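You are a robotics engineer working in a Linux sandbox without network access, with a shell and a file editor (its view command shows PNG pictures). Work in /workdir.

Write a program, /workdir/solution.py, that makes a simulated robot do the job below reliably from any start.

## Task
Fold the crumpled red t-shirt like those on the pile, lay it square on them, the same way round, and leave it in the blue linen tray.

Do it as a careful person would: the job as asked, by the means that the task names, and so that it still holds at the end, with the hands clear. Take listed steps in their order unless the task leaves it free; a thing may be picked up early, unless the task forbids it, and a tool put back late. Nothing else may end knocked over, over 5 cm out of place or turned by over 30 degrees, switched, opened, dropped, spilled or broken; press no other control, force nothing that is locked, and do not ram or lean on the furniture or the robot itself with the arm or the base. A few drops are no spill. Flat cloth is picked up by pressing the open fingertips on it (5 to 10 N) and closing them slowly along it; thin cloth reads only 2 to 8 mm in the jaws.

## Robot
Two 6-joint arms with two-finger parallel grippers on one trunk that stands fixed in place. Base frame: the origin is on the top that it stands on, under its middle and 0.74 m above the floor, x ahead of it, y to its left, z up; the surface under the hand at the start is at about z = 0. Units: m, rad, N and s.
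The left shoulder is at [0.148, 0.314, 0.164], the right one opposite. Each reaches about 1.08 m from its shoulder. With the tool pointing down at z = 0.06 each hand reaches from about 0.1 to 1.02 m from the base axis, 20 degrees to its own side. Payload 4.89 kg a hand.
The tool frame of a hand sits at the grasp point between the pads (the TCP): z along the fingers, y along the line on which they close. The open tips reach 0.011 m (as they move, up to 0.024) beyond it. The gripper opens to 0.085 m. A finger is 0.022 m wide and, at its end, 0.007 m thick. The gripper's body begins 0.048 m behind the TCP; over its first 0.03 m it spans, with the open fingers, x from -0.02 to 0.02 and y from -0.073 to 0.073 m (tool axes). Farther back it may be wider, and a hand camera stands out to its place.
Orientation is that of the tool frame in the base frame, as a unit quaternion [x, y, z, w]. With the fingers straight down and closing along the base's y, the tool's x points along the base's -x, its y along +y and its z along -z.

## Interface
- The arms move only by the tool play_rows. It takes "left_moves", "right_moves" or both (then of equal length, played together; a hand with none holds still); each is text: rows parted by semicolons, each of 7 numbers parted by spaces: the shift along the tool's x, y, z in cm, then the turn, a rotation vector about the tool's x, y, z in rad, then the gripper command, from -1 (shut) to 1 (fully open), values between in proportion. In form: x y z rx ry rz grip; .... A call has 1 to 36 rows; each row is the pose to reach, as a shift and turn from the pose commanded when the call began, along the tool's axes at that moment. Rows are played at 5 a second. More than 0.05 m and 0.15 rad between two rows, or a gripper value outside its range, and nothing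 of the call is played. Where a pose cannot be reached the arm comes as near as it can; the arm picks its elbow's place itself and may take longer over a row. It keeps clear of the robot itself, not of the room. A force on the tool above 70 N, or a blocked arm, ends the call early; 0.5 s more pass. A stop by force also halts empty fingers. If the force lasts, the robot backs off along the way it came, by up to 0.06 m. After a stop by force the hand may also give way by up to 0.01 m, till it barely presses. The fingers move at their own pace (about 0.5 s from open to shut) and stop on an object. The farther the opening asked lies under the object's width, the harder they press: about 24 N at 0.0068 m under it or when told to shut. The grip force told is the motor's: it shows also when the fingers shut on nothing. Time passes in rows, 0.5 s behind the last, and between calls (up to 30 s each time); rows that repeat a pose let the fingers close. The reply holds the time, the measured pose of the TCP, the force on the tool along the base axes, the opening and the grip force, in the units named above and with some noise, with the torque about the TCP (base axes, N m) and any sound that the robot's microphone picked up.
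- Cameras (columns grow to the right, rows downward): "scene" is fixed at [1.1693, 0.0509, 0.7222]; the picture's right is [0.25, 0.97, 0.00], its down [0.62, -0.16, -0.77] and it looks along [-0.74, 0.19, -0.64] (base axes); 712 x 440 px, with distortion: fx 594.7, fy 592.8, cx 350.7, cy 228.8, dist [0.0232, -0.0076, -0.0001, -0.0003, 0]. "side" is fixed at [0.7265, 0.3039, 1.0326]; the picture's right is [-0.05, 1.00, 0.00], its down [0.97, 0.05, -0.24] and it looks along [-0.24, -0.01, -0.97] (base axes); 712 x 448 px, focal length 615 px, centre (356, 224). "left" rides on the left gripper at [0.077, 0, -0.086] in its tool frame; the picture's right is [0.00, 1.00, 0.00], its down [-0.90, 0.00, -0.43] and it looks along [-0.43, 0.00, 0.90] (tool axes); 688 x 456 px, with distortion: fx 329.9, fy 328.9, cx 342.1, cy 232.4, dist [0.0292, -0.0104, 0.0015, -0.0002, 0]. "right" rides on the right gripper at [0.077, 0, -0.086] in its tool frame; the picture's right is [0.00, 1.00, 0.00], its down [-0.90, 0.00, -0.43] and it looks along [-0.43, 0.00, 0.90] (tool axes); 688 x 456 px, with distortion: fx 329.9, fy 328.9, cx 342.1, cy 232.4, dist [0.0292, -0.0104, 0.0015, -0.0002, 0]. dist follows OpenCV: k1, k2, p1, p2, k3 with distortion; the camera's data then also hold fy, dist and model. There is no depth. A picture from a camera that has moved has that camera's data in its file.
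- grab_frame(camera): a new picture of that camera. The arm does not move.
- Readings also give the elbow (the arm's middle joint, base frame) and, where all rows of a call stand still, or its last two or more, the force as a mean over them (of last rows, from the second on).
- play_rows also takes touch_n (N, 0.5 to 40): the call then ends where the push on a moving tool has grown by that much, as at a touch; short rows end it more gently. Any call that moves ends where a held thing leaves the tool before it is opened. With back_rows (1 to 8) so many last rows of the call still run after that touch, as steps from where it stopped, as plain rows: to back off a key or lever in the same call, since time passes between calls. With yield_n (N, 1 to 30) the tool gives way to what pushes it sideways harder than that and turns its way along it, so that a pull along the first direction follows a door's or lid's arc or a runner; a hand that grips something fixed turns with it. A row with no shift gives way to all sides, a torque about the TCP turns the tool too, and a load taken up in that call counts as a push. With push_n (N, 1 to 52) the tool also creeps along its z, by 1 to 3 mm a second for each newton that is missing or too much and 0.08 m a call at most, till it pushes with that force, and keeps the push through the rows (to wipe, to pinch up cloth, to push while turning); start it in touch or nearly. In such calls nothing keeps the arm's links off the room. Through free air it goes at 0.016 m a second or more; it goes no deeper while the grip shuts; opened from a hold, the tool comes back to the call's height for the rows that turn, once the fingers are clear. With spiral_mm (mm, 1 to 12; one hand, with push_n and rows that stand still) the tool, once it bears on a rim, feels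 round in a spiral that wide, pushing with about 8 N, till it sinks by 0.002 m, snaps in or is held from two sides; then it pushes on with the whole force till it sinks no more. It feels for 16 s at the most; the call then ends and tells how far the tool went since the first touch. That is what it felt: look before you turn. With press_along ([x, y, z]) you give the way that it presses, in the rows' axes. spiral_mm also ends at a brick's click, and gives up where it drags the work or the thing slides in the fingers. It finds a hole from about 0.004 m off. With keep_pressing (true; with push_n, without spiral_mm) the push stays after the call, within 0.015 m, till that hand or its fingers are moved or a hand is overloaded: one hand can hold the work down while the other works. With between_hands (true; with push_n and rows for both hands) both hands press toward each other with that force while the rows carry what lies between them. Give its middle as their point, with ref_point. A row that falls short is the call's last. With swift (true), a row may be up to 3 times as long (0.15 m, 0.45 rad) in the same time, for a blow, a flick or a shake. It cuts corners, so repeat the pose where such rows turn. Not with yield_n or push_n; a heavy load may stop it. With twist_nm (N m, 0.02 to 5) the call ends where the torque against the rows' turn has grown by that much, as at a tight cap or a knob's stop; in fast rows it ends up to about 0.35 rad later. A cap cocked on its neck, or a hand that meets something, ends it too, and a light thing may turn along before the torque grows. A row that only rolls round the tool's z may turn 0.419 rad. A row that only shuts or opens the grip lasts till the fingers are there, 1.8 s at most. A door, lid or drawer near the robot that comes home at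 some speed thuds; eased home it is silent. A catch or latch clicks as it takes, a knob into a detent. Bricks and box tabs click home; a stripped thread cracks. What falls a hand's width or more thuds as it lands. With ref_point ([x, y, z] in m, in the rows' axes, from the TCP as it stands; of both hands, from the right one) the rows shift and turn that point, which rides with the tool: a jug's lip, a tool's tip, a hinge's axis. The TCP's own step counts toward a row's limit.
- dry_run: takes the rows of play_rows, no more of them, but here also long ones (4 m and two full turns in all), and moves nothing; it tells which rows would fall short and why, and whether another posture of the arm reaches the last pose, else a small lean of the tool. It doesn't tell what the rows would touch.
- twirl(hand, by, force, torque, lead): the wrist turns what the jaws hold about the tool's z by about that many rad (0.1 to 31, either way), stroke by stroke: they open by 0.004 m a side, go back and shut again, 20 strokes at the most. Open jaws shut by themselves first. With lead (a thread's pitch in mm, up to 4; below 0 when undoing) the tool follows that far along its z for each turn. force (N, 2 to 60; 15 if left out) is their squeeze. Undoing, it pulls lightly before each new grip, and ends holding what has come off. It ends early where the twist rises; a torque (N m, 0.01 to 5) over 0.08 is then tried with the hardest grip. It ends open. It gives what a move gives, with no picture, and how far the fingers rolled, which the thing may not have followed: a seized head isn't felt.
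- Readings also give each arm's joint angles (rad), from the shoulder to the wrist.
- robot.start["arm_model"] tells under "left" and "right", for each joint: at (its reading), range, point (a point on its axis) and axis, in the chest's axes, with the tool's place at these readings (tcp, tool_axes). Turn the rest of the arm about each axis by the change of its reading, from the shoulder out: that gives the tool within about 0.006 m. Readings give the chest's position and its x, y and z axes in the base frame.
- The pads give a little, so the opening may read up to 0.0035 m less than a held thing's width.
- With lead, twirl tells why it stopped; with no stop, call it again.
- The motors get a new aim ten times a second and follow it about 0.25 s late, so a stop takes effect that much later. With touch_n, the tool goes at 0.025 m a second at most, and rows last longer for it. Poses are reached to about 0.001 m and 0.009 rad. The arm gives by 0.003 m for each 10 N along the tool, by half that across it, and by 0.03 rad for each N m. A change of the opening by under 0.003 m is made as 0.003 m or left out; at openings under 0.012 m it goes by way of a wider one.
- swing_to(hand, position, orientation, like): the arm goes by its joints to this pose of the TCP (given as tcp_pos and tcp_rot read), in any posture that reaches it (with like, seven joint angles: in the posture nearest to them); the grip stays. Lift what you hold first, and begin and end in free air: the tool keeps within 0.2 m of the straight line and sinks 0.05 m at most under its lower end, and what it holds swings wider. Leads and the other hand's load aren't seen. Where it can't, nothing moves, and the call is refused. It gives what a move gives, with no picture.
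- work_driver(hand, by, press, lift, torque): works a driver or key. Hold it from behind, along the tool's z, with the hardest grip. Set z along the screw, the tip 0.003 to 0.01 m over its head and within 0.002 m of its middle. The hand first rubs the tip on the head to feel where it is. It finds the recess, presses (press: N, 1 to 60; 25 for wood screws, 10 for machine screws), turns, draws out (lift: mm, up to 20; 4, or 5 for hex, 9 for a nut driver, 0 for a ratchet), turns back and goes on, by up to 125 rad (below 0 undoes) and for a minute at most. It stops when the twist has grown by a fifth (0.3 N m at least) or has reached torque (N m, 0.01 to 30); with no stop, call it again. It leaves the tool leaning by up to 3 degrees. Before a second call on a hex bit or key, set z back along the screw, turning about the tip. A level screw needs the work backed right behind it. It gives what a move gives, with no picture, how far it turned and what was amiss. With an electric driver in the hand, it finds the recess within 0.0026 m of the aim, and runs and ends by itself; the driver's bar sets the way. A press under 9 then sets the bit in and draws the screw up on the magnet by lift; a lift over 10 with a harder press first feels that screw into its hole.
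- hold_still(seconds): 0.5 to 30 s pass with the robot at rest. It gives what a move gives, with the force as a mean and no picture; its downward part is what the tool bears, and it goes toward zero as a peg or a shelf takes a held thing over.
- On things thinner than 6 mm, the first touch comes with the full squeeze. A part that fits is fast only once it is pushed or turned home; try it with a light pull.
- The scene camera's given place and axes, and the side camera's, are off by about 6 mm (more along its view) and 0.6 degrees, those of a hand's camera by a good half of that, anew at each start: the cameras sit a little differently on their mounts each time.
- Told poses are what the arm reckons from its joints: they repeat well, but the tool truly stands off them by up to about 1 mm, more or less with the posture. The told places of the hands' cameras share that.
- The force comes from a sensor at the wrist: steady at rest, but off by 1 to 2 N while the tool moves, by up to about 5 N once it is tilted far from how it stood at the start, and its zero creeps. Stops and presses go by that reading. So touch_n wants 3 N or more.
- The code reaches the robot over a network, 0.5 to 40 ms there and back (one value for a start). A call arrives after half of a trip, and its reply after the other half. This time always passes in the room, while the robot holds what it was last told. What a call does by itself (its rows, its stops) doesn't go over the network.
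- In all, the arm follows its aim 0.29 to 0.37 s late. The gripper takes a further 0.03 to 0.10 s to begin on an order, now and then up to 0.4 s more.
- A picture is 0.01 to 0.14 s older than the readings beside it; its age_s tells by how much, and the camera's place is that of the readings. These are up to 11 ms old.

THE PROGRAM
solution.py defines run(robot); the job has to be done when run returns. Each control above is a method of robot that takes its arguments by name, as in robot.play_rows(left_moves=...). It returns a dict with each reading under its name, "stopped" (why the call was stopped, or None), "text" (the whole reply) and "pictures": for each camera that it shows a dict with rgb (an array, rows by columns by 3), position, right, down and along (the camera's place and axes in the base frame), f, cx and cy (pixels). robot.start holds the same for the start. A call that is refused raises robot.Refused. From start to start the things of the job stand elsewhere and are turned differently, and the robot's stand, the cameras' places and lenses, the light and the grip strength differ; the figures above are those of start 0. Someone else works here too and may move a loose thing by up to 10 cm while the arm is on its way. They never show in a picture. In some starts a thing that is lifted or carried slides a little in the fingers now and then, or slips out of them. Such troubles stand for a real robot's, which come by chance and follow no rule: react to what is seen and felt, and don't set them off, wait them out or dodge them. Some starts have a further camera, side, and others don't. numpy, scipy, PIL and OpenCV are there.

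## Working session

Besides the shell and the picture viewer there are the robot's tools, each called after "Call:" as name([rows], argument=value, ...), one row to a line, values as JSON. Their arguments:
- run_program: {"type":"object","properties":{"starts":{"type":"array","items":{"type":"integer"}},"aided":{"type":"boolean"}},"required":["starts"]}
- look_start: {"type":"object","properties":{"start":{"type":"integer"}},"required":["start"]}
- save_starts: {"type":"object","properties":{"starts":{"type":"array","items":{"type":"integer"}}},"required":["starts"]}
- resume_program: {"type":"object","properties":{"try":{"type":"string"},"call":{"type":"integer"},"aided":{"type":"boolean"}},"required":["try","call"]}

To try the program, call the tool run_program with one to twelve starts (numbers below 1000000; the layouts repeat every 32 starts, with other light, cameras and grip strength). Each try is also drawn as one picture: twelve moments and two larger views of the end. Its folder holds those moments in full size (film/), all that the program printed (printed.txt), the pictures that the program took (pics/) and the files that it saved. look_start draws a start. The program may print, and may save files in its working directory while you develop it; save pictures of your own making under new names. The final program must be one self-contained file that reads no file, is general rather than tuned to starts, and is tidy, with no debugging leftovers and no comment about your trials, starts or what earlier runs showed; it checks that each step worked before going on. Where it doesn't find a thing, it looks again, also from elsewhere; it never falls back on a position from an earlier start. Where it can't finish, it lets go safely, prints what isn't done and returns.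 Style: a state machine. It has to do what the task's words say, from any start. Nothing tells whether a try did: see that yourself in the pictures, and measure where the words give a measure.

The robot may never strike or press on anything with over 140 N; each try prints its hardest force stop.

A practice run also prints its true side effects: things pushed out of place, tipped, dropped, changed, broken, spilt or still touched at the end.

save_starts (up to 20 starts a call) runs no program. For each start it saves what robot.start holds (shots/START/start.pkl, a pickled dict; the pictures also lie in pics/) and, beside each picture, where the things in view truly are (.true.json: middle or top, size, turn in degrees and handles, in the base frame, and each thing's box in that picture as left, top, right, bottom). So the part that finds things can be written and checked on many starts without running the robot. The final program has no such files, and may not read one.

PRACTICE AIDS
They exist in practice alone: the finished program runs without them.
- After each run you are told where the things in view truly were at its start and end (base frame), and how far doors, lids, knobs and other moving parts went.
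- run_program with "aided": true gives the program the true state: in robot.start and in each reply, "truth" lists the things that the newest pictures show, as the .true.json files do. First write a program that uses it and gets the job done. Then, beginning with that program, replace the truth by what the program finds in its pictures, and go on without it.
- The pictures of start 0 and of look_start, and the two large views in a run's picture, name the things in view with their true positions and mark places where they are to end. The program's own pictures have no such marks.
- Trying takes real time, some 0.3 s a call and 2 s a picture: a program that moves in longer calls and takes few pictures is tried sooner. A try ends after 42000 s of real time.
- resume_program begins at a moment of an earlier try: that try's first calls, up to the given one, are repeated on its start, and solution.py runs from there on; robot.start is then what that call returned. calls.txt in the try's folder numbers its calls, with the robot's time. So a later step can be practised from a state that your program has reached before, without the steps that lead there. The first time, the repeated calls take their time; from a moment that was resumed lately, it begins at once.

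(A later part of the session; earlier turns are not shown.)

```bash
cd /workdir; cat src/a_arms.py
```

```text
"""Fold the crumpled red t-shirt and lay it square on the pile in the linen tray.

The shirt is spread by holding it at two corners and drawing it over the table until it lies flat
on its face. One side is folded in and the hem is brought up to the shoulders. Lifted by the folded
side, it is then let down on the pile in a zigzag that tucks the other side under. Every state
begins with a look, and whatever goes wrong leads back to spreading.
"""
import copy
import itertools
import math
from collections import namedtuple
from functools import partial

import cv2
import numpy as np
from scipy.optimize import minimize
from scipy.spatial.transform import Rotation

PI = math.pi


class Trouble(Exception):
    """A step did not do what it should."""


class NoWay(Trouble):
    """The arms cannot make a move."""


# ---------------------------------------------------------------- plane geometry

def unit(angle):
    return np.stack([np.cos(angle), np.sin(angle)], -1)


def bearing(vector):
    return np.arctan2(vector[..., 1], vector[..., 0])


def length(vector):
    return np.linalg.norm(vector, axis=-1)


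def wrap(angle, middle=0.0):
    return (angle - middle + PI) % (2 * PI) - PI + middle


class Frame:
    """A place and heading on the table, or an array of them."""

    def __init__(self, origin, angle):
        self.origin, self.angle = np.asarray(origin, float), angle
        self.x, self.y = unit(angle), unit(angle + PI / 2)

    def world(self, points):
        points = np.asarray(points, float)
        return self.origin + points[..., :1] * self.x + points[..., 1:2] * self.y

    def local(self, points):
        offset = np.asarray(points, float)[..., :2] - self.origin
        return np.stack([(offset * self.x).sum(-1), (offset * self.y).sum(-1)], -1)

    def moved(self, shift):
        return Frame(self.world(shift), self.angle)


def outside_box(points, half):
    """Signed distance from a box that is centred on the origin."""
    excess = np.abs(points) - half
    return length(np.maximum(excess, 0)) + np.minimum(excess.max(-1), 0)


# ---------------------------------------------------------------- the things of the job

TRAY_HALF = np.array([0.195, 0.16])
TRAY_RIM = 0.009
PILE_HALF = np.array([0.186, 0.143])
PILE_TOP = 0.043
COUNTER_TOP, CLUTTER_TOP = 0.125, 0.4


def off_robot(points):
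    """How far points on the table are from the feet of the robot's mast and arms."""
    return np.min([length(points) - 0.05] + [length(points - base[:2]) - 0.08 for base in BASES.values()], 0)


class Room:
    """What the arms have to keep clear of. The tray's x points away from the collars."""

    def __init__(self, cameras):
        self.cameras = np.array(cameras).reshape(-1, 3)
        self.table = self.table_half = self.tray = None
        self.slack = 0.0

    def for_pushing(self):
        """The same room for a hand that has to touch the tray and come close to the counter."""
        room = copy.copy(self)
        room.tray, room.slack = None, 0.035
        return room

    def on_table(self, points):
        return -outside_box(self.table.local(points), self.table_half)

    def off_tray(self, points):
        return outside_box(self.tray.local(points), TRAY_HALF)

    def off_counter(self, points):
        """How far points are from the table's left edge, where a counter adjoins."""
        return self.table_half[1] - self.table.local(points)[..., 1]

    def free(self, points):
        """How far points lie inside the bare part of the table."""
        return np.min([self.on_table(points), self.off_tray(points), off_robot(points)], 0)

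    def clearance(self, centres, radii):
        x, y, z = np.moveaxis(centres, -1, 0)
        gaps = [z, np.hypot(x + 0.1 * z, y) - 0.045]
        gaps += [length(centres - camera) - 0.07 for camera in self.cameras]
        if self.tray is not None:
            gaps.append(np.hypot(np.maximum(self.off_tray(centres) + 0.012, 0), np.maximum(z - PILE_TOP, 0)))
        if self.table is not None:
            beside = self.off_counter(centres)
            gaps += [np.maximum(beside + self.slack, z - COUNTER_TOP), np.maximum(beside + 0.08, z - CLUTTER_TOP)]
        return np.min(gaps, 0) - radii


# ---------------------------------------------------------------- the arms

HANDS = ("left", "right")
OTHER = {"left": "right", "right": "left"}
BASES = {"left": np.array([0.06, 0.42, 0.164]), "right": np.array([0.06, -0.42, 0.164])}
UP = np.array([0.0, 0.0, 1.0])
DOWN = Rotation.from_quat([0, 1, 0, 0])
FINGERTIP = 0.022
OPEN, WIDE, AJAR, NARROW, SHUT = 1.0, 0.4, 0.0, -0.45, -1.0

# A pose is the fingertips' place, the hand's heading, its lean along and across that, and the grip.
YAW, PITCH, ROLL, GRIP = 3, 4, 5, 6
ANY_LEAN = np.array([lean for lean in itertools.product(np.arange(-4, 5) * 0.3, repeat=2)
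                     if math.hypot(*lean) < 1.3])
BOTH_TIPS_DOWN = np.array([(pitch, 0.0) for pitch in np.arange(-5, 6) * 0.2])

# An aim that rests has its lowest fingertip at the point's height, however the hand leans.
Aim = namedtuple("Aim", "point yaw grip leans rests", defaults=[ANY_LEAN, False])
Step = namedtuple("Step", "speed aims pause", defaults=[0.0])
Leg = namedtuple("Leg", "poses seconds")

GRIPPER = np.array([[0, 0, -0.07], [0, 0.045, -0.05], [0, -0.045, -0.05], [0.077, 0, -0.09],
                    [0, 0.02, -0.005], [0, -0.02, -0.005]])
RADII = np.repeat([0.075, 0.06, 0.065, 0.048, 0.046, 0.035, 0.028, 0.016], [2, 6, 2, 10, 6, 1, 3, 2])
MOVING = slice(5, -2)


def attitude(poses):
    zero = np.zeros(len(poses))
    turn = Rotation.from_rotvec(np.c_[zero, zero, poses[:, YAW]])
    return turn * Rotation.from_rotvec(np.c_[poses[:, ROLL], -poses[:, PITCH], zero]) * DOWN


def fingertips(poses):
    """The two outer corners at the end of each finger, for each pose."""
    half = 0.007 + 0.02125 * (poses[:, GRIP] + 1)
    ahead = np.interp(poses[:, GRIP], [-1, 0, 0.4, 0.65, 1], [0.024, 0.022, 0.0186, 0.0158, 0.011]) - FINGERTIP
    corners = np.stack([np.c_[x + 0 * half, y * half, ahead] for y in (1, -1) for x in (0.011, -0.011)], 1)
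    return poses[:, None, :3] + corners @ attitude(poses).as_matrix().transpose(0, 2, 1)


def aimed(aim):
    """The poses that serve an aim, one for each of its leans."""
    count = len(aim.leans)
    poses = np.c_[np.tile([*aim.point, aim.yaw], (count, 1)), aim.leans, np.full(count, aim.grip)]
    if aim.rests:
        poses[:, 2] += aim.point[2] - fingertips(poses)[..., 2].min(1)
    return poses


def arm_shape(hand, poses):
    """Centres of the spheres that cover the arm, and its leeway at each of its limits (1 is ample)."""
    axes = attitude(poses).as_matrix()
    along, base, inward = axes[:, :, 2], BASES[hand], 1 if hand == "right" else -1
    tcp = poses[:, :3] - FINGERTIP * along - base
    wrist = tcp - 0.242 * along
    radius = np.maximum(length(wrist[:, :2]), 0.134)
    azimuth = bearing(wrist) - inward * np.arcsin(0.1333 / radius)
    ahead = np.c_[unit(azimuth), 0 * azimuth]
    normal = np.cross(UP, ahead)
    link = np.cross(along, normal)
    spread = length(link)
    link /= spread[:, None] + 1e-9
    offset = inward * normal
    forearm = wrist - 0.0997 * link - 0.1333 * offset
    span = length(forearm)
    bend = np.arccos(np.clip((span ** 2 - 0.425 ** 2 - 0.3922 ** 2) / (2 * 0.425 * 0.3922), -1, 1))
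    lift = (np.arctan2((forearm * ahead).sum(1), forearm[:, 2])
            - np.arctan2(0.3922 * np.sin(bend), 0.425 + 0.3922 * np.cos(bend)))
    elbow = 0.425 * (np.sin(lift)[:, None] * ahead + np.cos(lift)[:, None] * UP)
    roll = wrap(np.arctan2((axes[:, :, 1] * link).sum(1), -(axes[:, :, 0] * link).sum(1)), azimuth - poses[:, YAW])
    links = [(0 * offset - 0.1 * UP, 0 * offset, 2), (0.138 * offset, elbow + 0.138 * offset, 6),
             (elbow + 0.07 * offset, elbow, 2), (0.85 * elbow + 0.15 * forearm, forearm, 7),
             (forearm + 0.045 * offset, forearm + 0.133 * offset, 3), (wrist - 0.05 * link, wrist, 2),
             (wrist + 0.04 * along, wrist + 0.15 * along, 4)]
    centres = [np.linspace(start, end, count, axis=1) for start, end, count in links]
    centres.append(tcp[:, None] + GRIPPER @ axes.transpose(0, 2, 1))
    centres = np.concatenate(centres, 1)
    itself = length(centres[:, -10:, None] - centres[:, None, :6]) - RADII[-10:, None] - RADII[:6]
    leeway = [(0.808 - span) / 0.04, (span - 0.2) / 0.06, (radius - 0.235) / 0.04, (spread - 0.3) / 0.2,
              (2.9 - np.abs(roll)) / 0.4, (itself.min((1, 2)) - 0.03) / 0.04]
    return centres + base, np.stack(leeway, 1)


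def arm_gaps(left, right):
    """The least gap between every one of some shapes of the left arm and of the right one."""
    a, b = (shapes.reshape(-1, 3).astype(np.float32) for shapes in (left, right))
    distance = np.sqrt(np.maximum((a * a).sum(1)[:, None] + (b * b).sum(1) - 2 * a @ b.T, 0))
    distance = distance.reshape(len(left), len(RADII), len(right), len(RADII))
    return ((distance - RADII.astype(np.float32)).min(3) - RADII[:, None]).min(1)


def strain(leeway):
    return np.where(leeway < 0, np.inf, 2 * np.clip(1 - leeway, 0, 1) ** 2)


def cheapest(costs, changes):
    """Dynamic programming over a chain of choices; changes holds one matrix for each axis of a cost."""
    totals = [costs[0]]
    for cost, change in zip(costs[1:], changes):
        total = totals[-1]
        for matrix in change:
            total = (total[..., None] + matrix.reshape(len(matrix), *[1] * (total.ndim - 1), -1)).min(0)
        totals.append(total + cost)
    picks = [np.unravel_index(totals[-1].argmin(), totals[-1].shape)]
    for total, change in zip(totals[-2::-1], changes[::-1]):
        total = total + sum(np.ix_(*[matrix[:, k] for matrix, k in zip(change, picks[-1])]))
        picks.append(np.unravel_index(total.argmin(), total.shape))
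    return totals[-1].min(), picks[::-1]


class Course:
    """The leans open to one hand along a chain of aims."""

    def __init__(self, hand, aims, room, extra):
        poses = [aimed(aim) for aim in aims]
        stacked = np.vstack(poses)
        shapes, leeway = arm_shape(hand, stacked)
        gap = room.clearance(shapes[:, MOVING], RADII[MOVING]).min(1)
        cost = strain(leeway).sum(1) + 0.3 * strain(gap / 0.015) + 0.5 * length(stacked[:, PITCH:GRIP]) ** 2
        cost[0] = extra
        cuts = np.cumsum([len(p) for p in poses])[:-1]
        keep = [np.isfinite(c) for c in np.split(cost, cuts)]
        self.cost = np.inf
        if all(k.any() for k in keep):
            self.poses, self.shapes, self.costs = ([part[k] for part, k in zip(np.split(whole, cuts), keep)]
                                                   for whole in (stacked, shapes, cost))
            self.changes = [0.25 * length(a[:, None, PITCH:GRIP] - b[:, PITCH:GRIP]) ** 2
                            / (length(a[0, :3] - b[0, :3]) + 0.003) for a, b in zip(self.poses, self.poses[1:])]
            self.cost = cheapest(self.costs, [[c] for c in self.changes])[0]


class Arms:
    """Plans and plays moves of both hands."""

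    def __init__(self, robot, room):
        self.robot, self.room = robot, room
        self.pose, self.holding = {}, set()
        self.read(robot.start)

    def read(self, reply):
        self.reply = reply
        for hand in HANDS:
            turn = Rotation.from_quat(reply[hand + "_tcp_rot"])
            point = np.array(reply[hand + "_tcp_pos"]) + turn.apply(FINGERTIP * UP)
            _, _, z, w = (turn * DOWN.inv()).as_quat()
            last = self.pose.get(hand, [0, 0, 0, bearing(point - BASES[hand]), 0, 0, OPEN])
            yaw = wrap(2 * math.atan2(z, w), last[YAW])
            roll, pitch, _ = (Rotation.from_rotvec(-yaw * UP) * turn * DOWN.inv()).as_rotvec()
            self.pose[hand] = np.array([*point, yaw, -pitch, roll, last[GRIP]])

    def point(self, hand):
        return self.pose[hand][:3].copy()

    def gap(self, hand):
        return self.reply[hand + "_finger_gap"]

    def lowest(self, hand):
        return fingertips(self.pose[hand][None])[0, :, 2].min()

    def backward(self, hand, distance):
        return attitude(self.pose[hand][None]).apply(-distance * UP)[0]

    def here(self, hand, shift=(0, 0, 0), grip=None):
        pose = self.pose[hand]
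        return Aim(pose[:3] + shift, pose[YAW], pose[GRIP] if grip is None else grip, pose[None, PITCH:GRIP])

    def plan(self, *legs, twists=(0.0,), period=PI, loose=(), room=None):
        """Chooses the leans for legs of steps and returns the cost and the legs to follow.

        A hand that holds nothing, or is named as loose, may have one of the twists and any number of
        periods added to its yaws. The others keep the twist that they have toward their first aim.
        """
        steps = [step for leg in legs for step in leg]
        ends = {}
        for hand in HANDS:
            pose = self.pose[hand]
            ends[hand] = [Aim(pose[:3], pose[YAW], pose[GRIP], pose[None, PITCH:GRIP])]
            for step in steps:
                ends[hand].append(step.aims.get(hand, ends[hand][-1]))
        counts = [max(math.ceil(max(length(np.subtract(aims[k + 1].point, aims[k].point)) / 0.14,
                                    3 if k == 0 else abs(aims[k + 1].yaw - aims[k].yaw) / 0.6, 1))
                      for aims in ends.values()) for k in range(len(steps))]
        bound = self.holding - set(loose)
        options = [self.courses(hand, ends[hand], counts, twists, period, hand in bound, room or self.room)
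                   for hand in HANDS]
        best = (np.inf,)
        for left, right in sorted(itertools.product(*options), key=lambda pair: pair[0].cost + pair[1].cost)[:12]:
            if left.cost + right.cost > best[0] - 1:
                break
            costs = [a[:, None] + b + 2 * strain((arm_gaps(p, q) - 0.01) / 0.05) if k else a[:, None] + b
                     for k, (a, b, p, q) in enumerate(zip(left.costs, right.costs, left.shapes, right.shapes))]
            cost, picks = cheapest(costs, list(zip(left.changes, right.changes)))
            if cost < best[0]:
                best = cost, np.array([[p[i], q[j]] for p, q, (i, j) in zip(left.poses, right.poses, picks)])
        if len(best) == 1:
            raise NoWay("the arms cannot make the move")
        return best[0], self.timed(best[1], legs, counts)

    @staticmethod
    def courses(hand, ends, counts, twists, period, bound, room):
        moved = [aim is not ends[0] for aim in ends]
        if not any(moved):
            turns = [(0.0, 0.0)]
        else:
            first = ends[moved.index(True)]
            if bound:
                turns = [(ends[0].yaw - first.yaw, 0.0)]
            else:
                middle = bearing(np.asarray(first.point) - BASES[hand])
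                turns = [(twist + k * period, 2 * abs(twist) + 0.3 * abs(first.yaw + twist + k * period - ends[0].yaw))
                         for twist in twists for k in range(-4, 5)
                         if abs(first.yaw + twist + k * period - middle) < 3.2]
        found = []
        for turn, extra in turns:
            turned = [aim._replace(yaw=aim.yaw + turn, leans=aim.leans * (-1) ** round(turn / PI)) if flag else aim
                      for aim, flag in zip(ends, moved)]
            chain = turned[:1]
            for a, b, count in zip(turned, turned[1:], counts):
                far = length(np.subtract(a.point, b.point)) > 0.06 or abs(a.yaw - b.yaw) > 0.3
                for share in np.arange(1, count) / count:
                    point, yaw = (np.multiply(p, 1 - share) + np.multiply(q, share) for p, q in zip(a[:2], b[:2]))
                    chain.append(Aim(point, yaw, b.grip, np.vstack([ANY_LEAN] * int(far) + [a.leans[:1], b.leans])))
                chain.append(b)
            found.append(Course(hand, chain, room, extra))
        return [course for course in found if course.cost < np.inf]

    @staticmethod
    def timed(nodes, legs, counts):
        done, counts, result = 0, iter(counts), []
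        for leg in legs:
            poses, seconds = [nodes[done]], [0.0]
            for step in leg:
                for _ in range(next(counts)):
                    done += 1
                    change = nodes[done] - poses[-1]
                    turn = length(change[:, YAW:GRIP]).max()
                    seconds.append(max(length(change[:, :3]).max() / step.speed, turn / 1.4, 0.01))
                    poses.append(nodes[done])
                if step.pause:
                    poses.append(poses[-1])
                    seconds.append(step.pause)
            result.append(Leg(np.array(poses), np.cumsum(seconds)))
        return result

    def follow(self, leg, **options):
        count = math.ceil(leg.seconds[-1] / 0.2)
        times = np.arange(1, count + 1) / count * leg.seconds[-1]
        nodes = np.array([[self.pose[hand] for hand in HANDS], *leg.poses[1:]]).reshape(len(leg.poses), -1)
        rows = np.array([np.interp(times, leg.seconds, column) for column in nodes.T]).T.reshape(count, 2, -1)
        shapes = [arm_shape(hand, rows[:, k])[0] for k, hand in enumerate(HANDS)]
        if np.diag(arm_gaps(*shapes)).min() < -0.005:
            raise NoWay("the arms would meet")
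        for first in range(0, count, 36):
            stopped = self.play({hand: rows[first:first + 36, k] for k, hand in enumerate(HANDS)}, **options)
            if stopped:
                return stopped
        if max(length(self.point(hand) - rows[-1, k, :3]) for k, hand in enumerate(HANDS)) > 0.02:
            raise Trouble("an arm fell short")
        return None

    def go(self, *steps, **options):
        self.follow(self.plan(steps, **options)[1][0])

    def play(self, rows, **options):
        """Plays rows of poses for some hands; returns why a touch ended them, if one did."""
        for hand, poses in rows.items():
            poses = np.vstack([self.pose[hand], poses])
            turns = attitude(poses)
            tcp = poses[:, :3] - turns.apply(FINGERTIP * UP)
            back = turns[0].inv()
            table = np.c_[100 * back.apply(tcp - tcp[0]), (back * turns).as_rotvec(), poses[:, GRIP].clip(-1, 1)]
            options[hand + "_moves"] = "; ".join(" ".join(f"{v:.4f}" for v in row) for row in table[1:])
            if length(np.diff(tcp, axis=0)).max() > 0.049 or (turns[:-1].inv() * turns[1:]).magnitude().max() > 0.145:
                options["swift"] = True
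        try:
            reply = self.robot.play_rows(**options)
        except self.robot.Refused as refusal:
            raise NoWay(f"a move was refused: {refusal}") from refusal
        for hand, poses in rows.items():
            self.pose[hand] = poses[-1]
        self.read(reply)
        lost = {hand for hand in self.holding if self.gap(hand) < 0.0012}
        self.holding -= lost
        if lost:
            raise Trouble("the cloth slipped out of the " + " and the ".join(sorted(lost)) + " hand")
        if reply["stopped"] and ("touch_n" not in options or "limit" in reply["stopped"]):
            raise Trouble(reply["stopped"])
        return reply["stopped"]

    def still(self, hands, grips, rises=0.0):
        """Rows that work the fingers and at most raise the hands a little."""
        rows = {hand: np.tile(self.pose[hand], (len(grips), 1)) for hand in hands}
        for poses in rows.values():
            poses[:, GRIP] = grips
            poses[:, 2] += rises
        return rows

    def closing(self, hand, press):
        """Rows that shut a resting hand while its lowest fingertip goes on pressing.

        Where the fingers stand at different heights, the upper one keeps its place and the lower one sweeps up to it.
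        """
        grips = np.r_[np.linspace(self.pose[hand][GRIP], -0.6, 4 + int(self.pose[hand][GRIP] > 0.2) * 2), SHUT, SHUT]
        poses = self.still([hand], grips)[hand]
        tips = fingertips(poses)
        upper = tips[:, tips[0, :, 2].argmax()]
        if np.ptp(tips[0, ::2, 2]) > 0.01:
            poses[:, :2] += upper[0, :2] - upper[:, :2]
            poses[1:-1, GRIP] = grips[:-2]
        lowest = tips[..., 2].min(1)
        poses[:, 2] += lowest[0] - lowest + np.clip(0.0003 * (self.reply[hand + "_force"][2] - press), -0.002, 0.01)
        return poses

    def pinch(self, hands, press=7):
        """Closes fingers that rest on the cloth; those that catch nothing try again, feeling for the pressure."""
        self.play({hand: self.closing(hand, press) for hand in hands})
        for again in (True, False):
            self.holding |= {hand for hand in hands if self.gap(hand) > 0.0014}
            hands = [hand for hand in hands if hand not in self.holding]
            if not hands:
                return
            if again:
                self.play(self.still(hands, [AJAR] * 3, [0.008, 0.008, 0]))
                self.play(self.still(hands, [AJAR] * 3 + [SHUT]), push_n=7)
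        raise Trouble("a pinch caught no cloth")

    def release(self, hands=HANDS, rise=0.11):
        """Opens the fingers and raises them clear."""
        self.holding -= set(hands)
        self.play(self.still(hands, [AJAR] * 5, rise * np.array([0, 0.04, 0.27, 0.64, 1])))
```

```bash
cd /workdir; cat src/b_eyes.py
```

```text
# ---------------------------------------------------------------- seeing

CELL = 0.0025
CORNER = np.array([-0.4, -0.85])
GRID = CORNER + CELL * np.stack(np.meshgrid(np.arange(620), np.arange(760), indexing="ij"), -1).astype(np.float32)
FINGER = np.array([[x, y, z] for x in (-0.017, 0.017)
                   for y, z in [(0.038, 0.016), (0.06, 0.016), (0.03, -0.05), (0.09, -0.025), (0.09, -0.05)]])


def project(picture, points):
    offset = points - np.float32(picture["position"])
    x, y, depth = (offset @ np.float32(picture[axis]) for axis in ("right", "down", "along"))
    x, y = x / np.maximum(depth, 1e-3), y / np.maximum(depth, 1e-3)
    k1, k2, p1, p2, k3 = np.float32(picture.get("dist", [0] * 5))
    r2 = np.minimum(x * x + y * y, 3)
    gain = 1 + r2 * (k1 + r2 * (k2 + r2 * k3))
    x, y = (x * gain + np.clip(2 * p1 * x * y + p2 * (r2 + 2 * x * x), -0.1, 0.1),
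            y * gain + np.clip(2 * p2 * x * y + p1 * (r2 + 2 * y * y), -0.1, 0.1))
    return np.stack([picture["f"] * x + picture["cx"], picture.get("fy", picture["f"]) * y + picture["cy"]], -1), depth


def sample(image, points, blank=0):
    """Values of a map of the table at points."""
    cells = ((np.asarray(points) - CORNER) / CELL).astype(np.float32)
    rows = cells.reshape(-1, cells.shape[-2] if cells.ndim > 1 else 1, 2)
    values = cv2.remap(image.astype(np.float32, copy=False), rows[..., 1], rows[..., 0], cv2.INTER_LINEAR,
                       borderValue=blank)
    return values.reshape(cells.shape[:-1])


def disc(radius):
    size = 2 * round(radius / CELL) + 1
    return cv2.getStructuringElement(cv2.MORPH_ELLIPSE, (size, size))


def morph(mask, operation, radius):
    return cv2.morphologyEx(mask.astype(np.uint8), operation, disc(radius)) > 0


def distance_to(mask):
    return cv2.distanceTransform((~mask).astype(np.uint8), cv2.DIST_L2, 5) * CELL


def signed_distance(outline):
    """A map of how far inside an outline each place is."""
    mask = np.zeros(GRID.shape[:2], np.uint8)
    cv2.fillPoly(mask, [((outline - CORNER) / CELL)[:, ::-1].round().astype(np.int32)], 1)
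    return distance_to(mask == 0) - distance_to(mask > 0)


def largest(mask):
    """The largest patch of a mask, with its holes filled."""
    patch = np.zeros(mask.shape, np.uint8)
    rings, _ = cv2.findContours(mask.astype(np.uint8), cv2.RETR_EXTERNAL, cv2.CHAIN_APPROX_NONE)
    if rings:
        cv2.drawContours(patch, [max(rings, key=cv2.contourArea)], 0, 1, -1)
    return patch > 0


def area(mask):
    return mask.sum() * CELL ** 2


def box(half):
    return np.array([[1, 1], [-1, 1], [-1, -1], [1, -1]]) * half


def inner_points(outline, step):
    """A lattice of points that fills an outline."""
    low, high = outline.min(0), outline.max(0)
    counts = np.ceil((high - low) / step)
    axes = [a + (np.arange(n) + 0.5) / n * (b - a) for a, b, n in zip(low, high, counts)]
    ring = outline.astype(np.float32)
    return np.array([p for p in itertools.product(*axes) if cv2.pointPolygonTest(ring, p, False) > 0])


def rim_points(outline, step):
    """Points all along an outline."""
    return np.vstack([np.linspace(a, b, math.ceil(length(b - a) / step), endpoint=False)
                      for a, b in zip(outline, np.roll(outline, -1, 0))])


def cover_points(outline):
    return np.vstack([inner_points(outline, 0.07), rim_points(outline, 0.05)])


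def fit(points, evidence, guesses, blur=0.006):
    """The frame, at or near one of the guesses, in which the points gather the most evidence."""
    coarse, fine = (cv2.GaussianBlur(evidence.astype(np.float32), (0, 0), width / CELL) for width in (0.02, blur))

    def descend(image, start, reach):
        return minimize(lambda p: -sample(image, Frame(p[:2], p[2]).world(points)).mean(), start, method="Nelder-Mead",
                        options=dict(initial_simplex=start + reach * np.diag([1, 1, 3, 0])[:, :3],
                                     xatol=reach / 30, fatol=1, maxfev=150))

    rough = sorted((descend(coarse, np.r_[g.origin, g.angle], 0.04) for g in guesses), key=lambda r: r.fun)
    best = min((descend(fine, r.x, 0.012) for r in rough[:3]), key=lambda r: r.fun)
    return Frame(best.x[:2], best.x[2])


class View:
    """A hand camera's picture in colours relative to the table's, and the part that the robot leaves clear."""

    def __init__(self, picture, hand, arms):
        self.picture = picture
        rgb = cv2.GaussianBlur(picture["rgb"].astype(np.float32), (0, 0), 0.7)
        clear = np.ones(rgb.shape[:2], np.uint8)
        for arm in HANDS:
            spheres = arm_shape(arm, arms.pose[arm][None])[0][0][:-10 if arm == hand else None]
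            pixels, depth = project(picture, spheres)
            for (u, v), z, radius in zip(pixels, depth, RADII):
                if z > 0.07:
                    stretch = math.hypot(picture["f"], u - picture["cx"], v - picture["cy"])
                    if stretch < 2.2 * picture["f"]:
                        cv2.circle(clear, (int(u), int(v)), int(stretch * (radius + 0.012) / z), 0, -1)
        turn = attitude(arms.pose[hand][None])[0]
        for side in (1, -1):
            corners = arms.point(hand) + turn.apply(FINGER * [1, side, 1] - FINGERTIP * UP)
            cv2.fillConvexPoly(clear, cv2.convexHull(project(picture, corners)[0].astype(np.int32)), 0)
        pixels = rgb[clear > 0][::7]
        low, high = np.percentile(pixels.min(1), [80, 95])
        white = pixels[(pixels.min(1) >= low) & (pixels.min(1) <= high)].mean(0)
        self.layers = np.dstack([rgb / white, clear]).astype(np.float32)

    def from_above(self, height):
        pixels, depth = project(self.picture, np.dstack([GRID, np.full(GRID.shape[:2], height, np.float32)]))
        layers = cv2.remap(self.layers, pixels.astype(np.float32), None, cv2.INTER_LINEAR)
        return layers[..., :3], (layers[..., 3] > 0.99) & (depth > 0.05)


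class Plan:
    """What some views show of a level plane, as maps."""

    def __init__(self, views, height):
        shape = GRID.shape[:2]
        self.seen, self.blue, self.yellow, unlike = (np.zeros(shape, bool) for _ in range(4))
        self.light = np.zeros(shape, np.float32)
        for view in views:
            colour, clear = view.from_above(height)
            r, g, b = np.moveaxis(colour, -1, 0)
            self.seen |= clear
            self.blue |= clear & (b - r > 0.35 * b + 0.03) & (b > 1.2 * g)
            yellow = clear & (r - b > 0.4 * r + 0.1) & (g > 0.68 * r)
            self.yellow |= yellow
            unlike |= clear & ~yellow & (r - (g + b) / 2 < 0.22 * r + 0.015)
            self.light = np.maximum(self.light, colour.min(-1) * clear)
        self.red = morph(self.seen & ~unlike, cv2.MORPH_OPEN, 0.003)
        self.yellow = morph(self.yellow, cv2.MORPH_OPEN, 0.005)


def find_tray(views, last=None):
    """The tray's frame: blue along its rim, red inside and nothing of either around it."""
    plan = Plan(views, TRAY_RIM)
    rim = plan.blue & (distance_to(plan.red) < 0.04) & (distance_to(plan.light > 0.6) < 0.04)
    patch = largest(morph(rim, cv2.MORPH_DILATE, 0.04)) & rim
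    if area(patch) < (0.003 if last is None else 0.0002):
        raise Trouble("the tray is not in sight")
    near = np.minimum(distance_to(patch), distance_to(plan.yellow & (distance_to(patch) < 0.25))) < 0.2
    if last is not None:
        near |= outside_box(last.local(GRID), TRAY_HALF) < 0.02
    pile = plan.red & near
    evidence = 2.0 * (plan.blue | plan.yellow) + 0.3 * pile - (plan.seen & ~plan.blue & ~pile)
    guesses = [Frame(GRID[mask].mean(0), angle) for mask in (patch, pile, plan.yellow & near) if mask.any()
               for angle in np.arange(4) * PI / 4]
    if last is not None:
        guesses = [last] + [guess for guess in guesses if length(guess.origin - last.origin) < 0.13]
    tray = fit(inner_points(box(TRAY_HALF), 0.008), evidence, guesses, 0.004)
    return tray, sample(plan.seen, tray.world(inner_points(box(TRAY_HALF + 0.02), 0.02))).mean()


def find_pile(views, tray):
    """The frame of the pile's top shirt, whose x points away from the collar."""
    plan = Plan(views, PILE_TOP)
    top = largest(plan.red & (outside_box(tray.local(GRID), TRAY_HALF) < 0.02))
    points = inner_points(PILE_OUTLINE, 0.006)
    return fit(points, 2.0 * top - plan.seen, [tray, Frame(tray.origin, tray.angle + PI)], 0.004)


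def find_table(views, tray):
    """The table's frame and half size, from the straight lines where its pale top ends."""
    plan = Plan(views, 0.0)
    light = cv2.GaussianBlur(plan.light, (0, 0), 1.5)
    slope = np.dstack(np.gradient(light))
    plain = morph(plan.seen & ~plan.red & ~plan.blue, cv2.MORPH_ERODE, 0.012)
    edge = plain & (length(slope) > 0.022) & (light > 0.5) & (outside_box(tray.local(GRID), TRAY_HALF) > 0.005)
    points, outward, weight = GRID[edge], bearing(-slope[edge]), length(slope[edge])
    pale = GRID[largest(morph(light > 0.65, cv2.MORPH_OPEN, 0.02))]
    best = (-1,)
    for angle in tray.angle + np.arange(-0.3, 0.3, 0.01):
        score, limits = 0, []
        for normal in angle + np.arange(4) * PI / 2:
            facing = np.abs(wrap(outward - normal)) < 0.35
            least = max(tray.origin @ unit(normal) + 0.14, *(base[:2] @ unit(normal) + 0.04 for base in BASES.values()))
            votes, bins = np.histogram(points[facing] @ unit(normal), np.arange(least, 1.2, 0.004),
                                       weights=weight[facing])
            votes = np.convolve(votes, [1, 2, 1], "same")
            score += votes.max()
            limits.append(bins[votes.argmax()] + 0.002 if votes.max() > 15 else None)
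        best = max(best, (score, angle, limits))
    _, angle, limits = best
    far, left, near, right = (limit or np.percentile(pale @ unit(angle + k * PI / 2), 99.5)
                              for k, limit in enumerate(limits))
    return Frame([0, 0], angle).moved([(far - near) / 2, (left - right) / 2]), np.array([far + near, left + right]) / 2


def symmetric(half):
    return np.vstack([half, np.flip(half, 0) * [1, -1]])


# The flat shirt: x from the hem toward the collar, y to the left of that.
HALF_OUTLINE = np.array([(0, 0.233), (0.406, 0.24), (0.387, 0.292), (0.503, 0.375), (0.603, 0.208), (0.65, 0.075),
                         (0.632, 0.03)])
OUTLINE = symmetric(HALF_OUTLINE)
COVER = cover_points(OUTLINE)
INSIDE = signed_distance(OUTLINE)
SHIRT_LENGTH, SHOULDER = OUTLINE[:, 0].max(), 0.625
SIDE_FOLD = PILE_HALF[1]
PILE_OUTLINE = symmetric(np.array([PILE_HALF, (-0.15, 0.143), (-0.186, 0.073), (-0.172, 0.03)]))
# The points to take the shirt by, by kind and side: the place and the way that it faces.
CORNERS = {(kind, side): (place * np.array([1, side]), side * way) for side in (1, -1) for kind, place, way in
           [("hem", HALF_OUTLINE[0], 0.75 * PI), ("sleeve", HALF_OUTLINE[3], 0.435 * PI), ("shoulder", (0.585, 0.238), 0.54)]}
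BODY_RIM = np.array([(x, y) for x, y in rim_points(OUTLINE, 0.05) if x < 0.37 or abs(y) < 0.17])
PRINT = np.array([0.465, 0.0])
INSET = 0.02
HOLDS = [place - INSET * unit(bearing(place - COVER.mean(0))) for place in rim_points(OUTLINE, 0.035)]


def folded_outline(side, hem):
    """The outline with one side folded in, from the collar to a line across the body."""
    rest = OUTLINE[5:] * [1, side]
    rest[-1, 0] = hem
    return np.vstack([[(hem, side * SIDE_FOLD), (SHOULDER, side * SIDE_FOLD)], rest])


def grasp_place(corner):
    place, way = CORNERS[corner]
    return place - INSET * unit(way)


class Cloth:
    """The loose shirt as it lies on the table."""

    def __init__(self, views, room):
        plan = Plan(views, 0.006)
        self.bare = (room.on_table(GRID) > 0.005) & (room.off_tray(GRID) > 0.01)
        self.known = plan.seen & self.bare
        red = morph(plan.red & (room.on_table(GRID) > -0.02) & (room.off_tray(GRID) > 0.01), cv2.MORPH_CLOSE, 0.003)
        self.mask = largest(red)
        self.area = area(self.mask)
        if self.area < 0.004:
            raise Trouble("the shirt is not in sight")
        self.print = plan.yellow & self.mask
        self.face_up = area(self.print) > 0.001
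        self.lettered = area(morph(self.mask, cv2.MORPH_ERODE, 0.04) & ~plan.red & (plan.light > 0.45)) > 0.00015
        self.centre = GRID[self.mask].mean(0)
        self.clear = self.known & ~self.mask
        self.hidden = area(morph(self.mask, cv2.MORPH_DILATE, 0.01) & self.bare & ~plan.seen)
        rim = self.mask & ~morph(self.mask, cv2.MORPH_ERODE, CELL) & (distance_to(self.clear) < 0.006)
        self.rim = GRID[rim].astype(float)
        self.evidence = 1.0 * self.mask - self.clear

    def match(self, outline, angles):
        """The frame in which an outline covers the cloth best, and their intersection over union."""
        points = inner_points(outline, 0.01)
        middle = points.mean(0)
        frame = fit(points - middle, self.evidence, [Frame(self.centre, angle) for angle in angles]).moved(-middle)
        size = cv2.contourArea(outline.astype(np.float32))
        both, bare = (sample(mask, frame.world(points)).mean() * size for mask in (self.mask, self.clear))
        return frame, both / (area(self.mask & self.known) + bare)

    def align(self, frame, points):
        """The frame near a given one that puts points on the cloth's rim, and how far they then are from it."""
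        distance = np.abs(distance_to(self.mask) - distance_to(~self.mask))
        middle = points.mean(0)
        frame = fit(points - middle, np.exp(-distance / 0.012) * self.known, [frame.moved(middle)], CELL).moved(-middle)
        places = frame.world(points)
        return frame, np.where(sample(self.known, places) > 0.5, sample(distance, places), np.nan)

    def doubled(self, ends):
        """Fits a shirt that is doubled along a line near the ends that it was held by.

        Returns the intersection over union, that line's frame on the flat shirt and on the table, and
        how much of each layer is gathered in pleats along it.
        """
        line = Frame(ends.mean(0), bearing(ends[1] - ends[0]))
        line = Frame(line.origin, line.angle + PI * (line.local(self.centre)[1] < 0))
        points = GRID[::5, ::5][(self.mask | self.clear & (distance_to(self.mask) < 0.2))[::5, ::5]]
        mask = sample(self.mask, points) > 0.5

        def frames(held, change):
            return (Frame(held.world([0, change[0]]), held.angle + change[1]),
                    Frame(line.world(change[2:4]), line.angle + change[4]), abs(change[5]))

        def misfit(change, held):
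            held, fold, pleats = frames(held, change)
            local = fold.local(points)
            depth = np.maximum(*(sample(INSIDE, held.world((local + [0, pleats]) * [1, flip]), -1) for flip in (1, -1)))
            cover = np.clip(0.5 + np.minimum(depth, local[:, 1]) / 0.03, 0, 1)
            return (3 * np.sum((change * [1, 0.3, 1, 0.5, 0.3, 0.7]) ** 2)
                    - cover[mask].sum() / (mask.sum() + cover[~mask].sum()))

        start, span = np.array([0, 0, 0, -0.02, 0, 0.05]), min(length(ends[1] - ends[0]), 0.75)
        holds = [Frame((p + q) / 2, bearing(q - p)) for p, q in itertools.permutations(HOLDS, 2)
                 if p[1] > 0 and abs(length(q - p) - span) < 0.035]
        simplex = start + np.diag([0.03, 0.08, 0.03, 0.03, 0.08, 0.04, 0])[:, :6]
        fits = [(minimize(misfit, start, (held,), "Nelder-Mead", options=dict(initial_simplex=simplex, maxfev=170)), held)
                for held in sorted(holds, key=lambda held: misfit(start, held))[:8]]
        if not fits:
            return 0, None, None, 0
        best, held = min(fits, key=lambda pair: pair[0].fun)
        return (-best.fun, *frames(held, best.x))

    def as_laid(self, ends):
        """Places for the fingers on the corners that lie open after the shirt was laid down doubled."""
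        likeness, held, fold, pleats = self.doubled(ends)
        if likeness < 0.72:
            return {}
        mirror = int(np.sign(held.local(PRINT)[1]))
        grasps = {}
        for (kind, side), (place, way) in CORNERS.items():
            x, y = held.local(place)
            point = fold.world([x, max(abs(y) - pleats, 0)])
            if abs(y) > pleats + 0.05 and sample(INSIDE, held.world([x, -y]), -1) < -0.02:
                grasps[kind, side * mirror] = self.grasp_near(point, fold.angle + np.sign(y) * (way - held.angle), 0.09)
            elif length(ends - point).min() < 0.1:
                end = ends[length(ends - point).argmin()]
                grasps[kind, side * mirror] = self.grasp_near(end, bearing(end - ends.mean(0)), 0.09)
        return grasps

    def grasp_near(self, place, way, radius=0.06):
        """A place for the fingers just inside the cloth's point that sticks out that way near a place."""
        near = self.rim[length(self.rim - place) < radius]
        if not len(near):
            return None
        tip = near[((near - place) @ unit(way) - 0.25 * length(near - place)).argmax()]
        inward = GRID[self.mask & (length(GRID - tip) < 0.04)].mean(0) - tip
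        return tip + INSET * inward / length(inward)

    def tips(self):
        """Points of the outline with the way that they point, those that stick out the most first."""
        core = morph(self.mask, cv2.MORPH_OPEN, 0.0225)
        height = sample(distance_to(core if core.any() else self.mask) * (distance_to(self.print) > 0.06), self.rim)
        found = []
        for k in np.argsort(-height):
            if all(length(self.rim[k] - place) > 0.06 for place, _ in found):
                inward = GRID[self.mask & (length(GRID - self.rim[k]) < 0.04)].mean(0) - self.rim[k]
                found.append((self.rim[k], bearing(-inward)))
            if len(found) == 6:
                break
        return found

    def edge(self, frame, start, way):
        """How far the cloth goes from a point of a frame along a direction of it, over a strip some centimetres wide."""
        along = np.arange(0, 0.5, CELL / 2)
        across = np.array([-way[1], way[0]]) * np.linspace(-0.015, 0.015, 5)[:, None, None]
        inside = sample(self.mask, frame.world(np.add(start, along[:, None] * way + across))) > 0.5
        return np.median(along[inside.argmin(1)])

    def squared(self, frame, side, stations):
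        """The frame, near a given one, that fits the crease of a folded side and the collar's top; the crease's bulge."""
        widths = np.array([self.edge(frame, (x, 0), (0, side)) for x in stations])
        slope, width = np.polyfit(stations, widths, 1)
        frame = Frame(frame.world([0, side * (width - SIDE_FOLD)]), frame.angle + side * math.atan(slope))
        top = 0.55 + max(self.edge(frame, (0.55, y), (1, 0)) for y in np.array([0.08, 0.06, -0.06, -0.08]))
        return frame.moved([top - SHIRT_LENGTH, 0]), np.abs(widths - np.polyval([slope, width], stations)).max()
```

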